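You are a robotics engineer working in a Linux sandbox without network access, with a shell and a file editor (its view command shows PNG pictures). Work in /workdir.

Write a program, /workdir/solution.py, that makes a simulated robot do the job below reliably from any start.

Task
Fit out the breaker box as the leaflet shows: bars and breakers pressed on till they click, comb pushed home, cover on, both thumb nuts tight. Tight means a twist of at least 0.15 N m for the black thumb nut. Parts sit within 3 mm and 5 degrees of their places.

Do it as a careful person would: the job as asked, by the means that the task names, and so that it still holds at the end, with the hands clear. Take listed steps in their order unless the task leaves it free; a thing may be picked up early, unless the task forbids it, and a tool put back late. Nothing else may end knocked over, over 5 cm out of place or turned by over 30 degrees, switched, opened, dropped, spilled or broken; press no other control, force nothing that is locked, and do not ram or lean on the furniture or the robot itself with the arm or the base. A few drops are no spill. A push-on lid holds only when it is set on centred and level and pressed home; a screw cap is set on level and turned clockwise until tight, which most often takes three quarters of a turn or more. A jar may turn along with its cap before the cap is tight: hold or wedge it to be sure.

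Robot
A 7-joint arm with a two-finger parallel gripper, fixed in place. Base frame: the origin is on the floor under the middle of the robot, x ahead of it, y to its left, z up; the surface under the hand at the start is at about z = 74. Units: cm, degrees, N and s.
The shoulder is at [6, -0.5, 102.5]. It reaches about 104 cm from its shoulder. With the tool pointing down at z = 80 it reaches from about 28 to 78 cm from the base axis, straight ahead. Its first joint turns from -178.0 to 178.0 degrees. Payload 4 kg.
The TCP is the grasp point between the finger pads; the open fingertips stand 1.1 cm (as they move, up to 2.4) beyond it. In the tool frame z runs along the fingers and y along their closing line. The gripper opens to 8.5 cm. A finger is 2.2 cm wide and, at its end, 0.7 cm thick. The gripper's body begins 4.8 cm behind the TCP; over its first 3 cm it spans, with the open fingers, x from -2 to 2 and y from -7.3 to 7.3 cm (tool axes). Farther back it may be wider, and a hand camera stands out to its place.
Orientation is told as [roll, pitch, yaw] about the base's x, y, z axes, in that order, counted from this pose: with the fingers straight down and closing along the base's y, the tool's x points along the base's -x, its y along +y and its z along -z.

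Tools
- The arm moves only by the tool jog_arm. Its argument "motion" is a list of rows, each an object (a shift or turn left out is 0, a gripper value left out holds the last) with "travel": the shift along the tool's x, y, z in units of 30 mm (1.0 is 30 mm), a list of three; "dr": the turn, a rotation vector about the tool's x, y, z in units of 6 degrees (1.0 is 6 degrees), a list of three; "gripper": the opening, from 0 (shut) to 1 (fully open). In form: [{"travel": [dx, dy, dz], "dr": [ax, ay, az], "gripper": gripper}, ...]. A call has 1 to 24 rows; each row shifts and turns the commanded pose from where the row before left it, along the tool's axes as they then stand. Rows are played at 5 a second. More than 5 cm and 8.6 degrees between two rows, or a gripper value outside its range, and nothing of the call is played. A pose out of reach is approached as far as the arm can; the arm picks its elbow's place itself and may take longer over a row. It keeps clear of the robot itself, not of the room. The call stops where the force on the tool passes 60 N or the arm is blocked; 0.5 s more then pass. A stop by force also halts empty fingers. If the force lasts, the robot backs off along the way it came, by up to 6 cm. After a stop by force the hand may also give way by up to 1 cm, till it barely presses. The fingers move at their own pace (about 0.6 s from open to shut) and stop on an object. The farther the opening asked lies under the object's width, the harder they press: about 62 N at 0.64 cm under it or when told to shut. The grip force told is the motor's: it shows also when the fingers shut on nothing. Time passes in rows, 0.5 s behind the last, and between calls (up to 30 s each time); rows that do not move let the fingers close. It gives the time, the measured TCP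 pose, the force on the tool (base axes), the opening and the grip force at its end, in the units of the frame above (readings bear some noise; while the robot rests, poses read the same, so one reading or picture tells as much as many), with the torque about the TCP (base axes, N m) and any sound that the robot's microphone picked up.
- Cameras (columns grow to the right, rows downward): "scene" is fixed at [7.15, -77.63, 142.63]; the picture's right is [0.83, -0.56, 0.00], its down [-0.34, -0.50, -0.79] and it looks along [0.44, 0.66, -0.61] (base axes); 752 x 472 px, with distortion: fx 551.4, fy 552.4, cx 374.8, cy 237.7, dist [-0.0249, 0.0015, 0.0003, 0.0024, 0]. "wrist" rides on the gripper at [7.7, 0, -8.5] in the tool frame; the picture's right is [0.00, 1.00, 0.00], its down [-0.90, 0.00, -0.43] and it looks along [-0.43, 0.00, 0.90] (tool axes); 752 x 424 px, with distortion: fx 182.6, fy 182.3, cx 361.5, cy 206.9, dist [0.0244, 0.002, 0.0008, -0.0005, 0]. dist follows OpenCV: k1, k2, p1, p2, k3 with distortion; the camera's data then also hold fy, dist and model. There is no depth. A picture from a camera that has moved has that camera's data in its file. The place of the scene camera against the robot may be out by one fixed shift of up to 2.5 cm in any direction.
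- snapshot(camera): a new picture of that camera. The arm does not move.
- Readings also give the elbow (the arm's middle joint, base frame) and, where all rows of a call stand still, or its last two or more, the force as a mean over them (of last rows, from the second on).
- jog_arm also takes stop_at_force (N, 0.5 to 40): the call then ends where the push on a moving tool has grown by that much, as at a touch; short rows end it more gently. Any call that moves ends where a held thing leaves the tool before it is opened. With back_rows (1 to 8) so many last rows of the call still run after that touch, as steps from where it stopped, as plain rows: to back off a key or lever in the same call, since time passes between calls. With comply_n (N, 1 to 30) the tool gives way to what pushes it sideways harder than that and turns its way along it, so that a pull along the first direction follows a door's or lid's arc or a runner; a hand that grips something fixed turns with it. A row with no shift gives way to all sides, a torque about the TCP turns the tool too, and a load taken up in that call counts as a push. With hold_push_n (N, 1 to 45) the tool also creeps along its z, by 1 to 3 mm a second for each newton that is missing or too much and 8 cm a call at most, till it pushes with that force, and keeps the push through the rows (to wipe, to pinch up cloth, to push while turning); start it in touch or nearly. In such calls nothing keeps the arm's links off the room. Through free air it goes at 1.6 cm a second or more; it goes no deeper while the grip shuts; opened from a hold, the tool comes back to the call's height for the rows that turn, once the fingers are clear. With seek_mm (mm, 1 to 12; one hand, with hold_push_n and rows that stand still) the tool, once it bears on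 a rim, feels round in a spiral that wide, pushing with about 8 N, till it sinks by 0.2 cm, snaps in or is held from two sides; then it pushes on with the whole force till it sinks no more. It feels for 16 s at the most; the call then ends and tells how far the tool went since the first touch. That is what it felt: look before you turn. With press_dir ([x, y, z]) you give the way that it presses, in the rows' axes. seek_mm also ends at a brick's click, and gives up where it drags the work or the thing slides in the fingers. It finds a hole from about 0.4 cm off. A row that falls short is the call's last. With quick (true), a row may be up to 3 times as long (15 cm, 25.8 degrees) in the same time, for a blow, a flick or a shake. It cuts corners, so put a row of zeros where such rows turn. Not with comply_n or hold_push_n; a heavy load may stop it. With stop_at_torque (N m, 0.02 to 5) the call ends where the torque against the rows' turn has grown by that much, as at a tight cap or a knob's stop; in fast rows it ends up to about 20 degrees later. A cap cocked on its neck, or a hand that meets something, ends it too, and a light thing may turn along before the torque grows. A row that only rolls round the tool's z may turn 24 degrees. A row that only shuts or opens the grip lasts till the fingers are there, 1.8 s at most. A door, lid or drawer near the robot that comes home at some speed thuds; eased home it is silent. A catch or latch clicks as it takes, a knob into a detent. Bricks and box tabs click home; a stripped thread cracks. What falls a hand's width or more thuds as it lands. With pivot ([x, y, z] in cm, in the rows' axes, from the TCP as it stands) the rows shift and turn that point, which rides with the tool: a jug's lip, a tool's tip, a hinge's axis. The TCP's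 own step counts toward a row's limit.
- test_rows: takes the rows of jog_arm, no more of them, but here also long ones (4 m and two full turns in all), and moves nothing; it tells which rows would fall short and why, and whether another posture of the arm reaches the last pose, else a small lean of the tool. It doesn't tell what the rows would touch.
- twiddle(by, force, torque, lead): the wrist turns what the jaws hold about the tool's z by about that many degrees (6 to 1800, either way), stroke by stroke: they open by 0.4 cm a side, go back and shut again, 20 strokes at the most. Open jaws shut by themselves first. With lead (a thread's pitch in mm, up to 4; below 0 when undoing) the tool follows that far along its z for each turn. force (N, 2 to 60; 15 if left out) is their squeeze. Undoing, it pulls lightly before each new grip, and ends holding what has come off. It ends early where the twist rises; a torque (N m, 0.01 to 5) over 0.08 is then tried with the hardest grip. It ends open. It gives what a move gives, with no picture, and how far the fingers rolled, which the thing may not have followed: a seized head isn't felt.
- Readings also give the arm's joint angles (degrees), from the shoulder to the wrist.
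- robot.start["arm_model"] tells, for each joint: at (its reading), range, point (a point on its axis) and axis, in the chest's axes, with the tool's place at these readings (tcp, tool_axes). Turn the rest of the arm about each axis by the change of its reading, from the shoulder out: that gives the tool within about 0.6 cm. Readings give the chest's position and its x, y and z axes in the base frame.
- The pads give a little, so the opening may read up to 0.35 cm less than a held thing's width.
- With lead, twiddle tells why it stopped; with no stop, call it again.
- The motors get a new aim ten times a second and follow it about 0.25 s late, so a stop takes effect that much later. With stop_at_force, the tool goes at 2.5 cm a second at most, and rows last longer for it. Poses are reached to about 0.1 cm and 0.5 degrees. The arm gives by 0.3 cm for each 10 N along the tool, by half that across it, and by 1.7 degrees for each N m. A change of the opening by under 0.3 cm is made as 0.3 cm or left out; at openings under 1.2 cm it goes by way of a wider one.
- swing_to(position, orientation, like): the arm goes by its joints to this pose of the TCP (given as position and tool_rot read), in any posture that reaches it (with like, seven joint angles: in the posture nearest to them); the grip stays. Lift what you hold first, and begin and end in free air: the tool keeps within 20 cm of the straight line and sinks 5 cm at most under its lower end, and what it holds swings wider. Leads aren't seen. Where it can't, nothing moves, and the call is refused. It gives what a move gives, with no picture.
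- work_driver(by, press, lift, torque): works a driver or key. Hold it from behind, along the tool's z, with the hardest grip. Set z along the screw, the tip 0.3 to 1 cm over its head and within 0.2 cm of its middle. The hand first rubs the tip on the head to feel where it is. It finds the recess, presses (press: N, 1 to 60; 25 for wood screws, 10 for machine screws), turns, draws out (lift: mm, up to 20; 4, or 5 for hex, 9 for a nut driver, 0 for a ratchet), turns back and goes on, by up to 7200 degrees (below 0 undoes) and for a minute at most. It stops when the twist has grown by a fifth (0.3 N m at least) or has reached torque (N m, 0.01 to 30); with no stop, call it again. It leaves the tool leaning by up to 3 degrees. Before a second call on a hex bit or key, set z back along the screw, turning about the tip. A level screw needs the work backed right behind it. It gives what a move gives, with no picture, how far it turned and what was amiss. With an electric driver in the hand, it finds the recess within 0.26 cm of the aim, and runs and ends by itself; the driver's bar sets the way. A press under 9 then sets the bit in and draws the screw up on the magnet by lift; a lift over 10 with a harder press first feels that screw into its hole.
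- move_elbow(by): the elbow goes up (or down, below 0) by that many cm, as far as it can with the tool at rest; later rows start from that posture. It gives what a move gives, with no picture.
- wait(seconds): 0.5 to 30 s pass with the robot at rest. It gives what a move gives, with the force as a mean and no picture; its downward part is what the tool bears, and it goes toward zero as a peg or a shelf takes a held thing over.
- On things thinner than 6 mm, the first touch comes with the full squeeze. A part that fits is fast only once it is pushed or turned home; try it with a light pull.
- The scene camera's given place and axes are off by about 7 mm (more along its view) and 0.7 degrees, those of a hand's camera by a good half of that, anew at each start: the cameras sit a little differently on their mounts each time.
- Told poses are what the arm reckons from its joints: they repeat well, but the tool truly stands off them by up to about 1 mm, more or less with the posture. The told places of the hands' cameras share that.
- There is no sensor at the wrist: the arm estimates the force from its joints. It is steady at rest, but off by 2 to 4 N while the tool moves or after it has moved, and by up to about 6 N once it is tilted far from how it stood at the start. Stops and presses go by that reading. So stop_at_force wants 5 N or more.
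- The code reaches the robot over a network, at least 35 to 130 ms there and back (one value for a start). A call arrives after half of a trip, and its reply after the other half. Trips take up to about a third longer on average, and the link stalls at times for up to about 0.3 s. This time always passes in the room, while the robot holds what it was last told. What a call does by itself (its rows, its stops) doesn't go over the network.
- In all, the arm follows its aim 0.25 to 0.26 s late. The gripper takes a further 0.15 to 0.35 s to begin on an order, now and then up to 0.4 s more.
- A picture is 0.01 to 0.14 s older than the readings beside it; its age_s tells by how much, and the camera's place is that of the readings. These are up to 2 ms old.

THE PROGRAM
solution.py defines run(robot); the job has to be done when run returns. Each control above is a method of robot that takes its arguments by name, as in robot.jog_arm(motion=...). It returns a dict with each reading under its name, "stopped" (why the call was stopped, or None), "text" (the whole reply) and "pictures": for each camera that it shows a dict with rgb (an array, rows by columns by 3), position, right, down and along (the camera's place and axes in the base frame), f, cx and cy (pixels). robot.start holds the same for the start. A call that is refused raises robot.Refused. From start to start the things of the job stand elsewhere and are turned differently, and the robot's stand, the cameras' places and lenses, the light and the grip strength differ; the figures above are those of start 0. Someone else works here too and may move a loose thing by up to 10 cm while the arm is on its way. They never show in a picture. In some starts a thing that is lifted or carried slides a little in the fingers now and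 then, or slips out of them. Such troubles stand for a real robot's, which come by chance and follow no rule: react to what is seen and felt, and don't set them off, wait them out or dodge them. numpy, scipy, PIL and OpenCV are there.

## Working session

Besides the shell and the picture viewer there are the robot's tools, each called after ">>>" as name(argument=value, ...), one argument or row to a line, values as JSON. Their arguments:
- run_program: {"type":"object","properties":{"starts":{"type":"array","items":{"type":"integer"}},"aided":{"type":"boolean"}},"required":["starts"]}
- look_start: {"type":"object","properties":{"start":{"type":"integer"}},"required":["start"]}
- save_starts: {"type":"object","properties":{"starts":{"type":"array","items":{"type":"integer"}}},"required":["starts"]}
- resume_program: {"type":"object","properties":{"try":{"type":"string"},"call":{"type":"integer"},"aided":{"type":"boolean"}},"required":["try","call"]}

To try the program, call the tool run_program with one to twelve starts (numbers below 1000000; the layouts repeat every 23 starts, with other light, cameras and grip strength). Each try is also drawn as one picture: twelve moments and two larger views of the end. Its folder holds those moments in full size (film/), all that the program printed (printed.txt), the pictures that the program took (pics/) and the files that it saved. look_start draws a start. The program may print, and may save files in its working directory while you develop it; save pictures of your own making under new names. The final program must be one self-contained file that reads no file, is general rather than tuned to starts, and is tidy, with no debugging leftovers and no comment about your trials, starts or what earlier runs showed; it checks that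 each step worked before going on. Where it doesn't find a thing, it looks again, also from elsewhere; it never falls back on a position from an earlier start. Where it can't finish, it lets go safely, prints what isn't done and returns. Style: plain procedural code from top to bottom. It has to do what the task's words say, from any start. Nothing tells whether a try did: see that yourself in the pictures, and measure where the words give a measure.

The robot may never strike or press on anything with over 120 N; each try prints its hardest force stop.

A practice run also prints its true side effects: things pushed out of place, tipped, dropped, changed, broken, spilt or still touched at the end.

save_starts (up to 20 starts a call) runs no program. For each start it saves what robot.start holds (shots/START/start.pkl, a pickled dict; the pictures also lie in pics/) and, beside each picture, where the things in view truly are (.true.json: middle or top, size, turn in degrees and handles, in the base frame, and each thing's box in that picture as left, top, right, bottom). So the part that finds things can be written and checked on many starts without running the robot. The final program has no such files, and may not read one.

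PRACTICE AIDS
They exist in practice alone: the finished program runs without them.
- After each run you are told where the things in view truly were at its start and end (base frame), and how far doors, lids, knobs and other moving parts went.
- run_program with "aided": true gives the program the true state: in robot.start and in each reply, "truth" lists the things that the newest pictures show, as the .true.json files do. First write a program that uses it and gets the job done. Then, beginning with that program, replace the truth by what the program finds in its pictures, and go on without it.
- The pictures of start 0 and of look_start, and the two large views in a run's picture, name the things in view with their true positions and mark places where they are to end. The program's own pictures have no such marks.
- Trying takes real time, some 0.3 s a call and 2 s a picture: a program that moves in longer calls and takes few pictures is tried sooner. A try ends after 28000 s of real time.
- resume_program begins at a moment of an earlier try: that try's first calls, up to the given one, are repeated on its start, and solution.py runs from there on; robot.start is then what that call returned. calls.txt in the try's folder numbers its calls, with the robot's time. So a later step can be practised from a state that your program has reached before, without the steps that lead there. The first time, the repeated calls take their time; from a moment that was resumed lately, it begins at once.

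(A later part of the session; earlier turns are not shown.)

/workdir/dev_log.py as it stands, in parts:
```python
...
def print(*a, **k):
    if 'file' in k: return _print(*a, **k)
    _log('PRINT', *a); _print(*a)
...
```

>>> run_program(
  starts=[23,26,29,43,44,32],
  aided=true,
)

```text
start 23: the program ran to its end; ended at 7 s after 4 calls; force stops 0; side effects: none; picture: runs/022_start23/film.png
truly, at the start (base frame, cm): breaker box base middle [57.6, -17.8, 77.8], turned -94.0 degrees; orange comb busbar middle [49.7, 29.7, 74.8], turned -12.0 degrees; breaker box cover middle [58.5, -45.0, 76.7], turned -90.0 degrees; red main switch middle [62.0, 2.4, 77.5], turned -86.0 degrees; earth leakage unit middle [61.7, 9.8, 77.5], turned -82.0 degrees; white breaker middle [49.8, 12.1, 77.5], turned -96.0 degrees; grey breaker middle [54.5, -3.2, 77.5], turned -84.0 degrees; grey breaker middle [51.7, 22.1, 77.5], turned -92.0 degrees; black breaker middle [50.9, 5.8, 77.5], turned -90.0 degrees; blue neutral bar middle [62.5, 33.3, 74.7], turned 179.0 degrees; green earth bar middle [60.8, 22.9, 74.7], turned -112.0 degrees; black thumb nut middle [45.4, -26.1, 74.7], turned 73.0 degrees; black thumb nut middle [47.2, -33.2, 74.7], turned 113.0 degrees
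truly, at the end (base frame, cm): breaker box base middle [57.6, -17.8, 77.8], turned -94.0 degrees; orange comb busbar middle [49.7, 29.7, 74.8], turned -12.0 degrees; breaker box cover middle [58.5, -45.0, 76.7], turned -90.0 degrees; red main switch middle [62.0, 2.4, 77.5], turned -86.0 degrees; earth leakage unit middle [61.7, 9.8, 77.5], turned -82.0 degrees; white breaker middle [49.8, 12.1, 77.5], turned -96.0 degrees; grey breaker middle [54.5, -3.2, 77.5], turned -84.0 degrees; grey breaker middle [51.7, 22.1, 77.5], turned -92.0 degrees; black breaker middle [50.9, 5.8, 77.5], turned -90.0 degrees; blue neutral bar middle [62.5, 33.3, 74.7], turned 179.0 degrees; green earth bar middle [60.8, 22.9, 74.7], turned -112.0 degrees; black thumb nut middle [45.4, -26.1, 74.7], turned 73.0 degrees; black thumb nut middle [47.2, -33.2, 74.7], turned 113.0 degrees; leaflet middle [77.4, -14.0, 87.3], turned -90.0 degrees
1353, in g
    out = f(*a, **k); after(out, b, *a, **k); return out
  File "solution.py", line 763, in take_view
    take_readings(reply)
    ~~~~~~~~~~~~~^^^^^^^
  File "solution.py", line 604, in take_readings
    world['tcp'] = frame(reply['position'], Rotation.from_euler('xyz', reply['tool_rot'], degrees=True).as_matrix() @ DOWN)
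                         ~~~~~^^^^^^^^^^^^
KeyError: 'position'

start 26: the program ran to its end; ended at 9 s after 5 calls; force stops 0; side effects: none; picture: runs/022_start26/film.png
truly, at the start (base frame, cm): breaker box base middle [62.6, -10.0, 77.8], turned -91.0 degrees; orange comb busbar middle [67.4, 39.4, 74.8], turned -106.0 degrees; breaker box cover middle [62.1, -42.1, 76.7], turned -92.0 degrees; red main switch middle [67.5, 9.4, 77.5], turned -76.0 degrees; earth leakage unit middle [67.7, 22.9, 75.8], turned -117.0 degrees; white breaker middle [55.8, 19.9, 77.5], turned -90.0 degrees; grey breaker middle [56.9, 6.2, 77.5], turned -77.0 degrees; grey breaker middle [54.1, 27.7, 77.5], turned -88.0 degrees; black breaker middle [55.5, 11.9, 77.5], turned -100.0 degrees; blue neutral bar middle [60.1, 35.3, 74.7], turned 81.0 degrees; green earth bar middle [57.2, 43.9, 74.7], turned 98.0 degrees; black thumb nut middle [50.6, -5.3, 74.7], turned 37.0 degrees; black thumb nut middle [67.9, -27.8, 74.7], turned -87.0 degrees
truly, at the end (base frame, cm): breaker box base middle [62.6, -10.0, 77.8], turned -91.0 degrees; orange comb busbar middle [67.4, 39.4, 74.8], turned -106.0 degrees; breaker box cover middle [62.1, -42.1, 76.7], turned -92.0 degrees; red main switch middle [67.5, 9.4, 77.5], turned -76.0 degrees; earth leakage unit middle [67.7, 22.9, 75.8], turned -117.0 degrees; white breaker middle [55.8, 19.9, 77.5], turned -90.0 degrees; grey breaker middle [56.9, 6.2, 77.5], turned -77.0 degrees; grey breaker middle [54.1, 27.7, 77.5], turned -88.0 degrees; black breaker middle [55.5, 11.9, 77.5], turned -100.0 degrees; blue neutral bar middle [60.1, 35.3, 74.7], turned 81.0 degrees; green earth bar middle [57.2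, 43.9, 74.7], turned 98.0 degrees; black thumb nut middle [50.6, -5.3, 74.7], turned 37.0 degrees; black thumb nut middle [67.9, -27.8, 74.7], turned -87.0 degrees; leaflet middle [82.6, 36.0, 87.3], turned 90.0 degrees
1353, in g
    out = f(*a, **k); after(out, b, *a, **k); return out
  File "solution.py", line 763, in take_view
    take_readings(reply)
    ~~~~~~~~~~~~~^^^^^^^
  File "solution.py", line 604, in take_readings
    world['tcp'] = frame(reply['position'], Rotation.from_euler('xyz', reply['tool_rot'], degrees=True).as_matrix() @ DOWN)
                         ~~~~~^^^^^^^^^^^^
KeyError: 'position'

start 29: the program ran to its end; ended at 9 s after 5 calls; force stops 0; side effects: none; picture: runs/022_start29/film.png
truly, at the start (base frame, cm): breaker box base middle [56.8, 0.0, 77.8], turned -87.0 degrees; orange comb busbar middle [62.7, 33.4, 74.8], turned -85.0 degrees; breaker box cover middle [58.5, -30.0, 76.7], turned -90.0 degrees; red main switch middle [62.9, 17.9, 77.5], turned -100.0 degrees; earth leakage unit middle [62.5, 23.9, 77.5], turned -89.0 degrees; white breaker middle [49.2, 29.7, 77.5], turned -87.0 degrees; grey breaker middle [51.1, 18.4, 77.5], turned -80.0 degrees; grey breaker middle [53.6, 36.3, 77.5], turned -102.0 degrees; black breaker middle [52.0, 22.5, 77.5], turned -90.0 degrees; blue neutral bar middle [45.9, 24.4, 74.7], turned -91.0 degrees; green earth bar middle [49.5, 43.2, 74.7], turned 30.0 degrees; black thumb nut middle [44.9, -7.2, 74.7], turned -18.0 degrees; black thumb nut middle [47.0, -20.7, 74.7], turned 28.0 degrees
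truly, at the end (base frame, cm): breaker box base middle [56.8, 0.0, 77.8], turned -87.0 degrees; orange comb busbar middle [62.7, 33.4, 74.8], turned -85.0 degrees; breaker box cover middle [58.5, -30.0, 76.7], turned -90.0 degrees; red main switch middle [62.9, 17.9, 77.5], turned -100.0 degrees; earth leakage unit middle [62.5, 23.9, 77.5], turned -89.0 degrees; white breaker middle [49.2, 29.7, 77.5], turned -87.0 degrees; grey breaker middle [51.1, 18.4, 77.5], turned -80.0 degrees; grey breaker middle [53.6, 36.3, 77.5], turned -102.0 degrees; black breaker middle [52.0, 22.5, 77.5], turned -90.0 degrees; blue neutral bar middle [45.9, 24.4, 74.7], turned -91.0 degrees; green earth bar middle [49.5, 43.2, 74.7], turned 30.0 degrees; black thumb nut middle [44.9, -7.2, 74.7], turned -18.0 degrees; black thumb nut middle [47.0, -20.7, 74.7], turned 28.0 degrees; leaflet middle [77.6, -44.0, 87.3], turned 90.0 degrees
1353, in g
    out = f(*a, **k); after(out, b, *a, **k); return out
  File "solution.py", line 763, in take_view
    take_readings(reply)
    ~~~~~~~~~~~~~^^^^^^^
  File "solution.py", line 604, in take_readings
    world['tcp'] = frame(reply['position'], Rotation.from_euler('xyz', reply['tool_rot'], degrees=True).as_matrix() @ DOWN)
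                         ~~~~~^^^^^^^^^^^^
KeyError: 'position'

start 43: the program ran to its end; ended at 8 s after 5 calls; force stops 0; side effects: none; picture: runs/022_start43/film.png
truly, at the start (base frame, cm): breaker box base middle [73.5, -14.0, 77.8], turned -90.0 degrees; orange comb busbar middle [65.5, 25.0, 74.8], turned 7.0 degrees; breaker box cover middle [70.8, -47.4, 76.7], turned 95.0 degrees; red main switch middle [77.0, 2.4, 77.5], turned -93.0 degrees; earth leakage unit middle [77.0, 11.2, 77.5], turned -116.0 degrees; white breaker middle [66.0, 12.9, 77.5], turned -101.0 degrees; grey breaker middle [66.8, 2.0, 77.5], turned -95.0 degrees; grey breaker middle [64.9, 18.1, 77.5], turned -75.0 degrees; black breaker middle [65.1, 6.2, 77.5], turned -95.0 degrees; blue neutral bar middle [66.6, 32.7, 74.7], turned 100.0 degrees; green earth bar middle [74.2, 21.7, 74.7], turned 95.0 degrees; black thumb nut middle [69.6, -29.6, 74.7], turned 101.0 degrees; black thumb nut middle [62.1, -27.9, 74.7], turned 97.0 degrees
truly, at the end (base frame, cm): breaker box base middle [73.5, -14.0, 77.8], turned -90.0 degrees; orange comb busbar middle [65.5, 25.0, 74.8], turned 7.0 degrees; breaker box cover middle [70.8, -47.4, 76.7], turned 95.0 degrees; red main switch middle [77.0, 2.4, 77.5], turned -93.0 degrees; earth leakage unit middle [77.0, 11.2, 77.5], turned -116.0 degrees; white breaker middle [66.0, 12.9, 77.5], turned -101.0 degrees; grey breaker middle [66.8, 2.0, 77.5], turned -95.0 degrees; grey breaker middle [64.9, 18.1, 77.5], turned -75.0 degrees; black breaker middle [65.1, 6.2, 77.5], turned -95.0 degrees; blue neutral bar middle [66.6, 32.7, 74.7], turned 100.0 degrees; green earth bar middle [74.2, 21.7,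 74.7], turned 95.0 degrees; black thumb nut middle [69.6, -29.6, 74.7], turned 101.0 degrees; black thumb nut middle [62.1, -27.9, 74.7], turned 97.0 degrees
1353, in g
    out = f(*a, **k); after(out, b, *a, **k); return out
  File "solution.py", line 763, in take_view
    take_readings(reply)
    ~~~~~~~~~~~~~^^^^^^^
  File "solution.py", line 604, in take_readings
    world['tcp'] = frame(reply['position'], Rotation.from_euler('xyz', reply['tool_rot'], degrees=True).as_matrix() @ DOWN)
                         ~~~~~^^^^^^^^^^^^
KeyError: 'position'

start 44: the program ran to its end; ended at 9 s after 4 calls; force stops 0; side effects: none; picture: runs/022_start44/film.png
truly, at the start (base frame, cm): breaker box base middle [68.5, 6.0, 77.8], turned -90.0 degrees; orange comb busbar middle [73.5, 43.9, 74.8], turned -89.0 degrees; breaker box cover middle [65.9, -25.8, 76.7], turned -91.0 degrees; red main switch middle [71.9, 24.3, 77.5], turned -87.0 degrees; earth leakage unit middle [71.9, 29.8, 77.5], turned -93.0 degrees; white breaker middle [61.9, 33.1, 77.5], turned -81.0 degrees; grey breaker middle [60.9, 22.8, 77.5], turned -85.0 degrees; grey breaker middle [64.8, 40.4, 77.5], turned -69.0 degrees; black breaker middle [61.5, 27.7, 77.5], turned -98.0 degrees; blue neutral bar middle [57.0, 49.0, 74.7], turned -108.0 degrees; green earth bar middle [73.1, 55.8, 74.7], turned 1.0 degrees; black thumb nut middle [57.0, -11.1, 74.7], turned 159.0 degrees; black thumb nut middle [56.5, 9.5, 74.7], turned -142.0 degrees
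truly, at the end (base frame, cm): breaker box base middle [68.5, 6.0, 77.8], turned -90.0 degrees; orange comb busbar middle [73.5, 43.9, 74.8], turned -89.0 degrees; breaker box cover middle [65.9, -25.8, 76.7], turned -91.0 degrees; red main switch middle [71.9, 24.3, 77.5], turned -87.0 degrees; earth leakage unit middle [71.9, 29.8, 77.5], turned -93.0 degrees; white breaker middle [61.9, 33.1, 77.5], turned -81.0 degrees; grey breaker middle [60.9, 22.8, 77.5], turned -85.0 degrees; grey breaker middle [64.8, 40.4, 77.5], turned -69.0 degrees; black breaker middle [61.5, 27.7, 77.5], turned -98.0 degrees; blue neutral bar middle [57.0, 49.0, 74.7], turned -108.0 degrees; green earth bar middle [73.1, 55.8, 74.7], turned 1.0 degrees; black thumb nut middle [57.0, -11.1, 74.7], turned 159.0 degrees; black thumb nut middle [56.5, 9.5, 74.7], turned -142.0 degrees
Stopped: the arm was stopped on its way
Not done: blue bar, green bar, main switch, earth leakage unit, white breaker, first grey breaker, second grey breaker, black breaker, comb, cover, first nut, second nut
The hand is not clear: the arm was stopped on its way

start 32: the program ran to its end; ended at 9 s after 5 calls; force stops 0; side effects: none; picture: runs/022_start32/film.png
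truly, at the start (base frame, cm): breaker box base middle [63.5, -9.0, 77.8], turned -90.0 degrees; orange comb busbar middle [66.3, 34.0, 74.8], turned 127.0 degrees; breaker box cover middle [61.3, -39.9, 76.7], turned -95.0 degrees; red main switch middle [66.9, 9.2, 77.5], turned -87.0 degrees; earth leakage unit middle [67.4, 14.6, 77.5], turned -91.0 degrees; white breaker middle [54.3, 16.9, 77.5], turned -95.0 degrees; grey breaker middle [57.1, 8.2, 77.5], turned -104.0 degrees; grey breaker middle [55.6, 25.1, 77.5], turned -94.0 degrees; black breaker middle [57.0, 12.5, 77.5], turned -90.0 degrees; blue neutral bar middle [61.9, 45.2, 74.7], turned -178.0 degrees; green earth bar middle [55.1, 31.8, 74.7], turned -148.0 degrees; black thumb nut middle [50.9, 1.4, 74.7], turned 103.0 degrees; black thumb nut middle [52.9, -23.7, 74.7], turned 86.0 degrees; leaflet middle [83.4, -10.3, 87.3], turned -90.0 degrees
truly, at the end (base frame, cm): breaker box base middle [63.5, -9.0, 77.8], turned -90.0 degrees; orange comb busbar middle [66.3, 34.0, 74.8], turned 127.0 degrees; breaker box cover middle [61.3, -39.9, 76.7], turned -95.0 degrees; red main switch middle [66.9, 9.2, 77.5], turned -87.0 degrees; earth leakage unit middle [67.4, 14.6, 77.5], turned -91.0 degrees; white breaker middle [54.3, 16.9, 77.5], turned -95.0 degrees; grey breaker middle [57.1, 8.2, 77.5], turned -104.0 degrees; grey breaker middle [55.6, 25.1, 77.5], turned -94.0 degrees; black breaker middle [57.0, 12.5, 77.5], turned -90.0 degrees; blue neutral bar middle [61.9, 45.2, 74.7], turned -178.0 degrees; green earth bar middle [55.1, 31.8, 74.7], turned -148.0 degrees; black thumb nut middle [50.9, 1.4, 74.7], turned 103.0 degrees; black thumb nut middle [52.9, -23.7, 74.7],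 turned 86.0 degrees; leaflet middle [83.4, -10.3, 87.3], turned -90.0 degrees
1353, in g
    out = f(*a, **k); after(out, b, *a, **k); return out
  File "solution.py", line 763, in take_view
    take_readings(reply)
    ~~~~~~~~~~~~~^^^^^^^
  File "solution.py", line 604, in take_readings
    world['tcp'] = frame(reply['position'], Rotation.from_euler('xyz', reply['tool_rot'], degrees=True).as_matrix() @ DOWN)
                         ~~~~~^^^^^^^^^^^^
KeyError: 'position'
```

```bash
cd /workdir; cat runs/022_start44/log.txt | cut -c1-400; wc -l src/*.py; python - <<'E'
import pickle
for s in range(23):
    d=pickle.load(open(f'/workdir/shots/{s}/start.pkl','rb')); print(s,d['position'],d['tool_rot'][2],[round(x) for x in d['joint angles']],d['chest position'][2])
E
```

```text
   3     8 STOP None [('out of reach, approached as far as the arm can', 'row 5 (row 5: joint 1 at its end (1 is at the shoulder); short by 1.0 cm and 6.0 degrees)')] [53.35, 28.18, 107.88] [175.3, -47.1, 91.5, 72.5, 61.5, 95.7, -57.3] [1.5, 1.4, -0.3]
   3     8 PRINT Stopped: the arm was stopped on its way
   3     8 PRINT Not done: blue bar, green bar, main switch, earth leakage unit, white breaker, first grey breaker, second grey breaker, black breaker, comb, cover, first nut, second nut
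   4     9 STOP None [('out of reach, approached as far as the arm can', 'row 2 (row 2: joint 1 at its end (1 is at the shoulder); short by 2.2 cm and 5.0 degrees)')] [53.34, 28.09, 105.69] [175.6, -48.5, 94.3, 71.8, 58.8, 94.8, -52.0] [0.6, 1.7, 1.1]
   4     9 PRINT The hand is not clear: the arm was stopped on its way
   4     9 END real 22 cpu 0
   87 src/10_geom.py
  127 src/20_models.py
  176 src/30_vision.py
   47 src/32_fit.py
  161 src/34_find.py
  157 src/40_arm.py
   99 src/50_look.py
  173 src/60_plan.py
  294 src/70_work.py
 1321 total
0 [52.98, 16.5, 107.27] 0.1 [-2, 31, -39, 67, 19, 88, 146] 102.47
1 [33.49, -31.53, 104.7] 0.0 [-49, 16, 1, 88, 0, 76, -131] 102.48
2 [48.05, -25.39, 100.08] 0.0 [-14, 28, 28, 81, -13, 75, -138] 102.49
3 [40.5, 32.44, 102.03] 0.0 [38, 24, -8, 81, 4, 75, 134] 102.48
4 [44.19, -12.77, 107.05] 0.1 [0, 13, 24, 88, -5, 80, -156] 102.48
5 [24.11, 39.12, 102.08] 0.1 [65, 18, 0, 89, 0, 73, 115] 102.46
6 [41.73, 10.1, 106.92] 0.0 [-38, 25, -78, 91, 24, 84, 138] 102.46
7 [51.96, -15.75, 101.74] 0.1 [6, 29, 41, 80, -19, 78, -145] 102.51
8 [28.67, 38.5, 100.93] 0.0 [59, 21, -1, 88, 0, 72, 120] 102.48
9 [34.0, 31.01, 104.62] 0.0 [46, 16, -2, 88, 0, 76, 132] 102.48
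10 [39.71, 23.15, 110.07] 0.0 [15, 15, -26, 81, 6, 86, 139] 102.48
11 [45.36, -14.07, 108.82] 0.0 [2, 15, 30, 83, -8, 84, -152] 102.48
12 [45.86, 2.99, 105.07] 0.1 [-39, 24, -63, 89, 21, 80, 154] 102.48
13 [45.89, 2.02, 103.3] 0.1 [-41, 25, -64, 92, 23, 78, 154] 102.49
14 [42.6, -17.22, 109.62] -0.1 [0, 13, 33, 84, -7, 85, -147] 102.46
15 [30.48, 34.43, 109.96] 0.0 [60, 15, 8, 79, -2, 86, 128] 102.47
16 [51.2, -18.24, 104.88] 0.0 [-1, 27, 35, 75, -15, 83, -145] 102.47
17 [45.7, -29.45, 102.84] 0.0 [-22, 27, 24, 76, -11, 79, -134] 102.48
18 [43.7, 13.45, 99.79] -0.1 [-17, 22, -50, 97, 18, 69, 142] 102.48
19 [37.33, 26.84, 107.72] 0.0 [32, 14, -11, 84, 3, 82, 137] 102.48
20 [37.77, 26.25, 101.09] 0.0 [28, 17, -15, 94, 4, 70, 136] 102.48
21 [45.36, 9.96, 110.02] 0.0 [-31, 26, -72, 80, 25, 91, 141] 102.48
22 [44.51, 31.14, 103.56] 0.0 [35, 26, -6, 74, 3, 80, 139] 102.49
```

```bash
cd /workdir && wc -l src/*.py && cat src/10_geom.py src/20_models.py
```

```text
   87 src/10_geom.py
  127 src/20_models.py
  176 src/30_vision.py
   47 src/32_fit.py
  161 src/34_find.py
  157 src/40_arm.py
   99 src/50_look.py
  173 src/60_plan.py
  294 src/70_work.py
 1321 total
"""Fits out the breaker box as its leaflet shows.

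Lengths are in cm, angles in degrees; a pose is a 4 x 4 matrix. Things are found by fitting
models made of blocks and cylinders to the pictures of the hand camera.
"""
import cv2
import numpy as np
from scipy.spatial.transform import Rotation

X, Y, Z = np.eye(3)
TABLE_Z = 74.0
TRAVEL_Z = TABLE_Z + 9.3                    # above everything that stands on the table
DOWN = np.diag([-1.0, 1.0, -1.0])           # the tool's axes at roll, pitch and yaw 0
CAMERA = np.array([7.7, 0.0, -8.5])         # the hand camera in the tool's frame
CELL = 0.3                                  # grid of the search for things
ON_TABLE = (3, 3, 0.02, 0.05, 0.05, 15)     # how far a fit may shift and turn a resting thing
FIRM_IN_HAND = (0.03, 0.03, 0.02, 0.2, 0.3, 0.3)    # the same, in the tool's axes, for a held thing
LOOSE_IN_HAND = (0.4, 0.05, 0.4, 2, 5, 1)           # and for one that has slid in the fingers

# The leaflet's steps: each part with its place in the frame of the box's base.
SEATS = {'blue bar': (-4.5, 6.3, 1.2), 'green bar': (3.5, 6.3, 1.2),
         'main switch': (-5.4, 0, 0.8), 'earth leakage unit': (-1.8, 0, 0.8), 'white breaker': (0.9, 0, 0.8),
         'first grey breaker': (2.7, 0, 0.8), 'second grey breaker': (4.5, 0, 0.8), 'black breaker': (6.3, 0, 0.8),
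         'comb': (1.8, -4.6, 2.0), 'cover': (0, 0, 1.8), 'first nut': (-9.7, -6.4, 5.8), 'second nut': (9.7, 6.4, 5.8)}
EASIEST_FIRST = ('base', 'cover', 'comb', 'main switch', 'earth leakage unit', 'blue bar', 'green bar', 'first nut',
                 'second nut', 'white breaker', 'black breaker', 'first grey breaker', 'second grey breaker')

world = {}                                  # the robot, its last readings and all that is known of the things


class Setback(Exception):
    """A step went wrong and may be tried again."""


class Stuck(Exception):
    """The job can't go on."""


# ---------------------------------------------------------------- poses

def turn(axis, degrees):
    return Rotation.from_rotvec(np.radians(degrees) * np.asarray(axis, float)).as_matrix()


def frame(position=(0, 0, 0), rotation=np.eye(3)):
    pose = np.eye(4)
    pose[:3, :3], pose[:3, 3] = rotation, position
    return pose


def inverse(pose):
    return frame(-pose[:3, :3].T @ pose[:3, 3], pose[:3, :3].T)


def apply(pose, points):
    return np.asarray(points, float) @ pose[:3, :3].T + pose[:3, 3]


def shifted(pose, by):
    return frame(pose[:3, 3] + by, pose[:3, :3])


def nudge(six):
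    """The pose of a shift and a rotation vector in degrees."""
    return frame(six[:3], Rotation.from_rotvec(six[3:], degrees=True).as_matrix())


def twist(rotation):
    return Rotation.from_matrix(rotation).as_rotvec(degrees=True)


def apart(a, b):
    """Distance and angle between two poses."""
    return np.linalg.norm(a[:3, 3] - b[:3, 3]), np.linalg.norm(twist(a[:3, :3].T @ b[:3, :3]))


def heading(vector):
    return np.degrees(np.arctan2(vector[..., 1], vector[..., 0]))


def wrap(degrees):
    return (degrees + 180) % 360 - 180


def unit(vectors):
    return vectors / np.maximum(np.linalg.norm(vectors, axis=-1, keepdims=True), 1e-9)


# ---------------------------------------------------------------- models
# A solid is a row x0, x1, y0, y1, z0, z1, paint, round. A part's x points right as seen from
# its front, its y to the back; its origin is the middle of its underside.

TABLE, BLACK, GREY, WHITE, RED, CREAM, BLUE, GREEN, ORANGE, BRASS, STEEL, SHELL, COPPER, LIGHT_PRINT, DARK_PRINT = range(15)
PAINTS = np.array([[1, 1, 1], [.11, .09, .08], [.38, .36, .35], [1.35, 1.27, 1.2], [1.2, .17, .12], [1.3, 1.14, .75],
                   [.23, .57, 1.13], [.33, .86, .3], [1.36, .7, .2], [.75, .5, .17], [1, .92, .82], [.82, .79, .74],
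                   [.7, .25, .1], [.95, .9, .88], [.9, .85, .8]])


def block(x0, x1, y0, y1, z0, z1, paint=BLACK):
    return [min(x0, x1), max(x0, x1), min(y0, y1), max(y0, y1), z0, z1, paint, 0]


def post(x, y, radius, z0, z1, paint=BLACK):
    return [x - radius, x + radius, y - radius, y + radius, z0, z1, paint, 1]


def base_solids():
    solids = [block(-11, 11, -8, 8, 0, 0.8, SHELL), block(-8.2, 8.2, -1.75, 1.75, 0.8, 1.4, STEEL),
              block(-4, 7.6, -7.7, -4.12, 0.8, 2, GREY)]
    solids += [block(x - 0.7, x + 0.7, -0.24, 0.24, 1.4, 1.42) for x in np.arange(-3, 4) * 2.2]
    for s in (-1, 1):
        solids += [block(-11, 11, s * 7.7, s * 8, 0, 1.8, SHELL), block(s * 10.7, s * 11, -8, 8, 0, 1.8, SHELL),
                   post(s * 9.7, s * 6.4, 0.6, 0.8, 5.5, SHELL), post(s * 9.7, s * 6.4, 0.3, 5.5, 7.6, STEEL)]
    for x, paint in ((-4.5, BLUE), (3.5, GREEN)):
        solids += [block(x - 3.1, x + 3.1, 5.25, 7.35, 0.8, 1.2, paint)]
        solids += [block(x + s * 2.85, x + s * 3.1, 5.25, 7.35, 0.8, 1.5, paint) for s in (-1, 1)]
    return solids


def breaker_solids(half, paint, lever):
    solids = [block(-half, half, -4, -1.8, 0, 0.6, paint), block(-half, half, 1.8, 4, 0, 0.6, paint),
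              block(-half, half, -3.1, 4, 0.6, 4.5, paint), block(-half, half, -4, 0, 0.6, 1.6, paint),
              block(-half, half, -4, 0, 2.05, 4.5, paint), block(-half, half, -2.25, 2.25, 4.5, 6.4, paint),
              block(0.2 - half, half - 0.2, -1.7, 0.1, 6.4, 6.43),
              block(0.35 - half, half - 0.35, -1.5, -0.7, 6.4, 7.1, lever)]
    solids += [post(x, y, 0.42, 4.5, 4.54, SHELL) for x in {0.88 - half, half - 0.88} for y in (-3.15, 3.15)]
    if paint in (GREY, BLACK):
        solids.append(block(-0.7, 0.7, 0.8, 1.5, 6.4, 6.41, LIGHT_PRINT))
    return solids


def bar_solids(paint):
    return [block(-2.8, 2.8, -0.7, 0.7, 0, 1.4, paint), block(-2.6, 2.6, -0.4, 0.4, 1.4, 2.2, BRASS)]


def comb_solids():
    teeth = [block(x - 0.25, x + 0.25, 0.6, 1.5, 0.5, 0.7, COPPER) for x in np.arange(-2.5, 3) * 1.8]
    return [block(-5.5, 5.5, -0.6, 0.6, 0, 1.6, ORANGE)] + teeth


def cover_solids():
    solids = [block(-4.45, 4.45, 3.15, 4.55, 4, 5.5, WHITE), block(-6.8, -5.2, -4.1, -3.3, 4, 4.01, DARK_PRINT)]
    for s in (-1, 1):
        solids += [block(-11, 11, s * 2.35, s * 8, 3.97, 4, WHITE), block(s * 7.4, s * 11, -8, 8, 3.97, 4, WHITE),
                   block(-11, 11, s * 7.7, s * 8, 0, 4, WHITE), block(s * 10.7, s * 11, -8, 8, 0, 4, WHITE),
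                   post(s * 9.7, s * 6.4, 0.37, 4, 4.02)]
    return solids


MODELS = {name: np.array(solids, float) for name, solids in {
    'base': base_solids(), 'cover': cover_solids(), 'comb': comb_solids(),
    'blue bar': bar_solids(BLUE), 'green bar': bar_solids(GREEN),
    'main switch': breaker_solids(1.78, RED, BLACK), 'earth leakage unit': breaker_solids(1.78, CREAM, BLUE),
    'white breaker': breaker_solids(0.88, WHITE, BLACK), 'black breaker': breaker_solids(0.88, BLACK, WHITE),
    'first grey breaker': breaker_solids(0.88, GREY, BLACK), 'second grey breaker': breaker_solids(0.88, GREY, BLACK),
    'first nut': [post(0, 0, 1.24, 0, 1.4)], 'second nut': [post(0, 0, 1.24, 0, 1.4)]}.items()}
SOLIDS = dict(MODELS)                       # here the base grows by each part that is fitted to it

# The ways a thing can rest on the table, upright first.
RESTS = {name: [np.eye(3)] + [turn(axis, angle) for axis, angle in (
    () if name in ('base', 'cover') or 'nut' in name else
    ((X, 90), (X, 180)) if 'bar' in name or name == 'comb' else ((Y, 90), (Y, -90)))] for name in SOLIDS}


def corners(solids):
    return solids[:, [(i, j, k) for i in (0, 1) for j in (2, 3) for k in (4, 5)]]


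def surface(solids, spacing):
    """Points all over the faces of solids."""
    clouds = []
    for solid in solids:
        low, high = solid[0:6:2], solid[1:6:2]
        ticks = [np.linspace(-1, 1, int(np.ceil(size / spacing)) + 1) for size in high - low]
        cube = np.stack(np.meshgrid(*ticks), -1).reshape(-1, 3)
        cube = cube[np.abs(cube).max(1) == 1]
        if solid[7]:
            cube[:, :2] = unit(cube[:, :2]) * np.abs(cube[:, :2]).max(1, keepdims=True)
        clouds.append((low + high) / 2 + cube * (high - low) / 2)
    return np.vstack(clouds)


def resting(name, rotation, x=0.0, y=0.0):
    """The pose of a thing on the table with its middle over x, y."""
    points = corners(SOLIDS[name]).reshape(-1, 3)
    middle = rotation @ (points.min(0) + points.max(0)) / 2
    return frame([x - middle[0], y - middle[1], TABLE_Z - (points @ rotation[2]).min()], rotation)


def middle_of(name, pose):
    points = corners(SOLIDS[name]).reshape(-1, 3)
    return apply(pose, (points.min(0) + points.max(0)) / 2)


def fingertip(width):
    """How far the fingertips stand beyond the TCP at an opening."""
    return np.sqrt(5.75 ** 2 - (width / 2 - 0.57) ** 2) - 3.36


def hand_solids(width):
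    """The hand in the tool's frame: ten solids for the fingers, then its body and the camera."""
    half, tip = width / 2, fingertip(width)
    solids = []
    for s in (-1, 1):
        solids += [block(-1.1, 1.1, s * half, s * (half + 0.7), tip - 0.65, tip),
                   block(-1.1, 1.1, s * half, s * (half + 1.1), tip - 3.9, tip - 0.65),
                   block(-1.4, 1.4, s * half, s * (half + 2.1), tip - 4.5, tip - 3.9),
                   block(-1.4, 1.4, s * (half + 0.2), s * (half + 3.05), tip - 5.6, tip - 4.5),
                   block(-2, 2, s * (half + 0.2), s * (half + 3.05), -6.5, tip - 5.4)]
    reach = max(half + 3.05, 6.2)
    return np.array(solids + [block(-2, 2, -reach, reach, -9.3, -6), post(0, 0, 4.3, -34, -7.6),
                              block(3.8, 10.2, -1.5, 1.5, -13, -7.9), block(0, 7.8, -4.8, 4.8, -18.5, -14),
                              block(-6.3, -3.8, -2, 2, -13.5, -8.5)])
```

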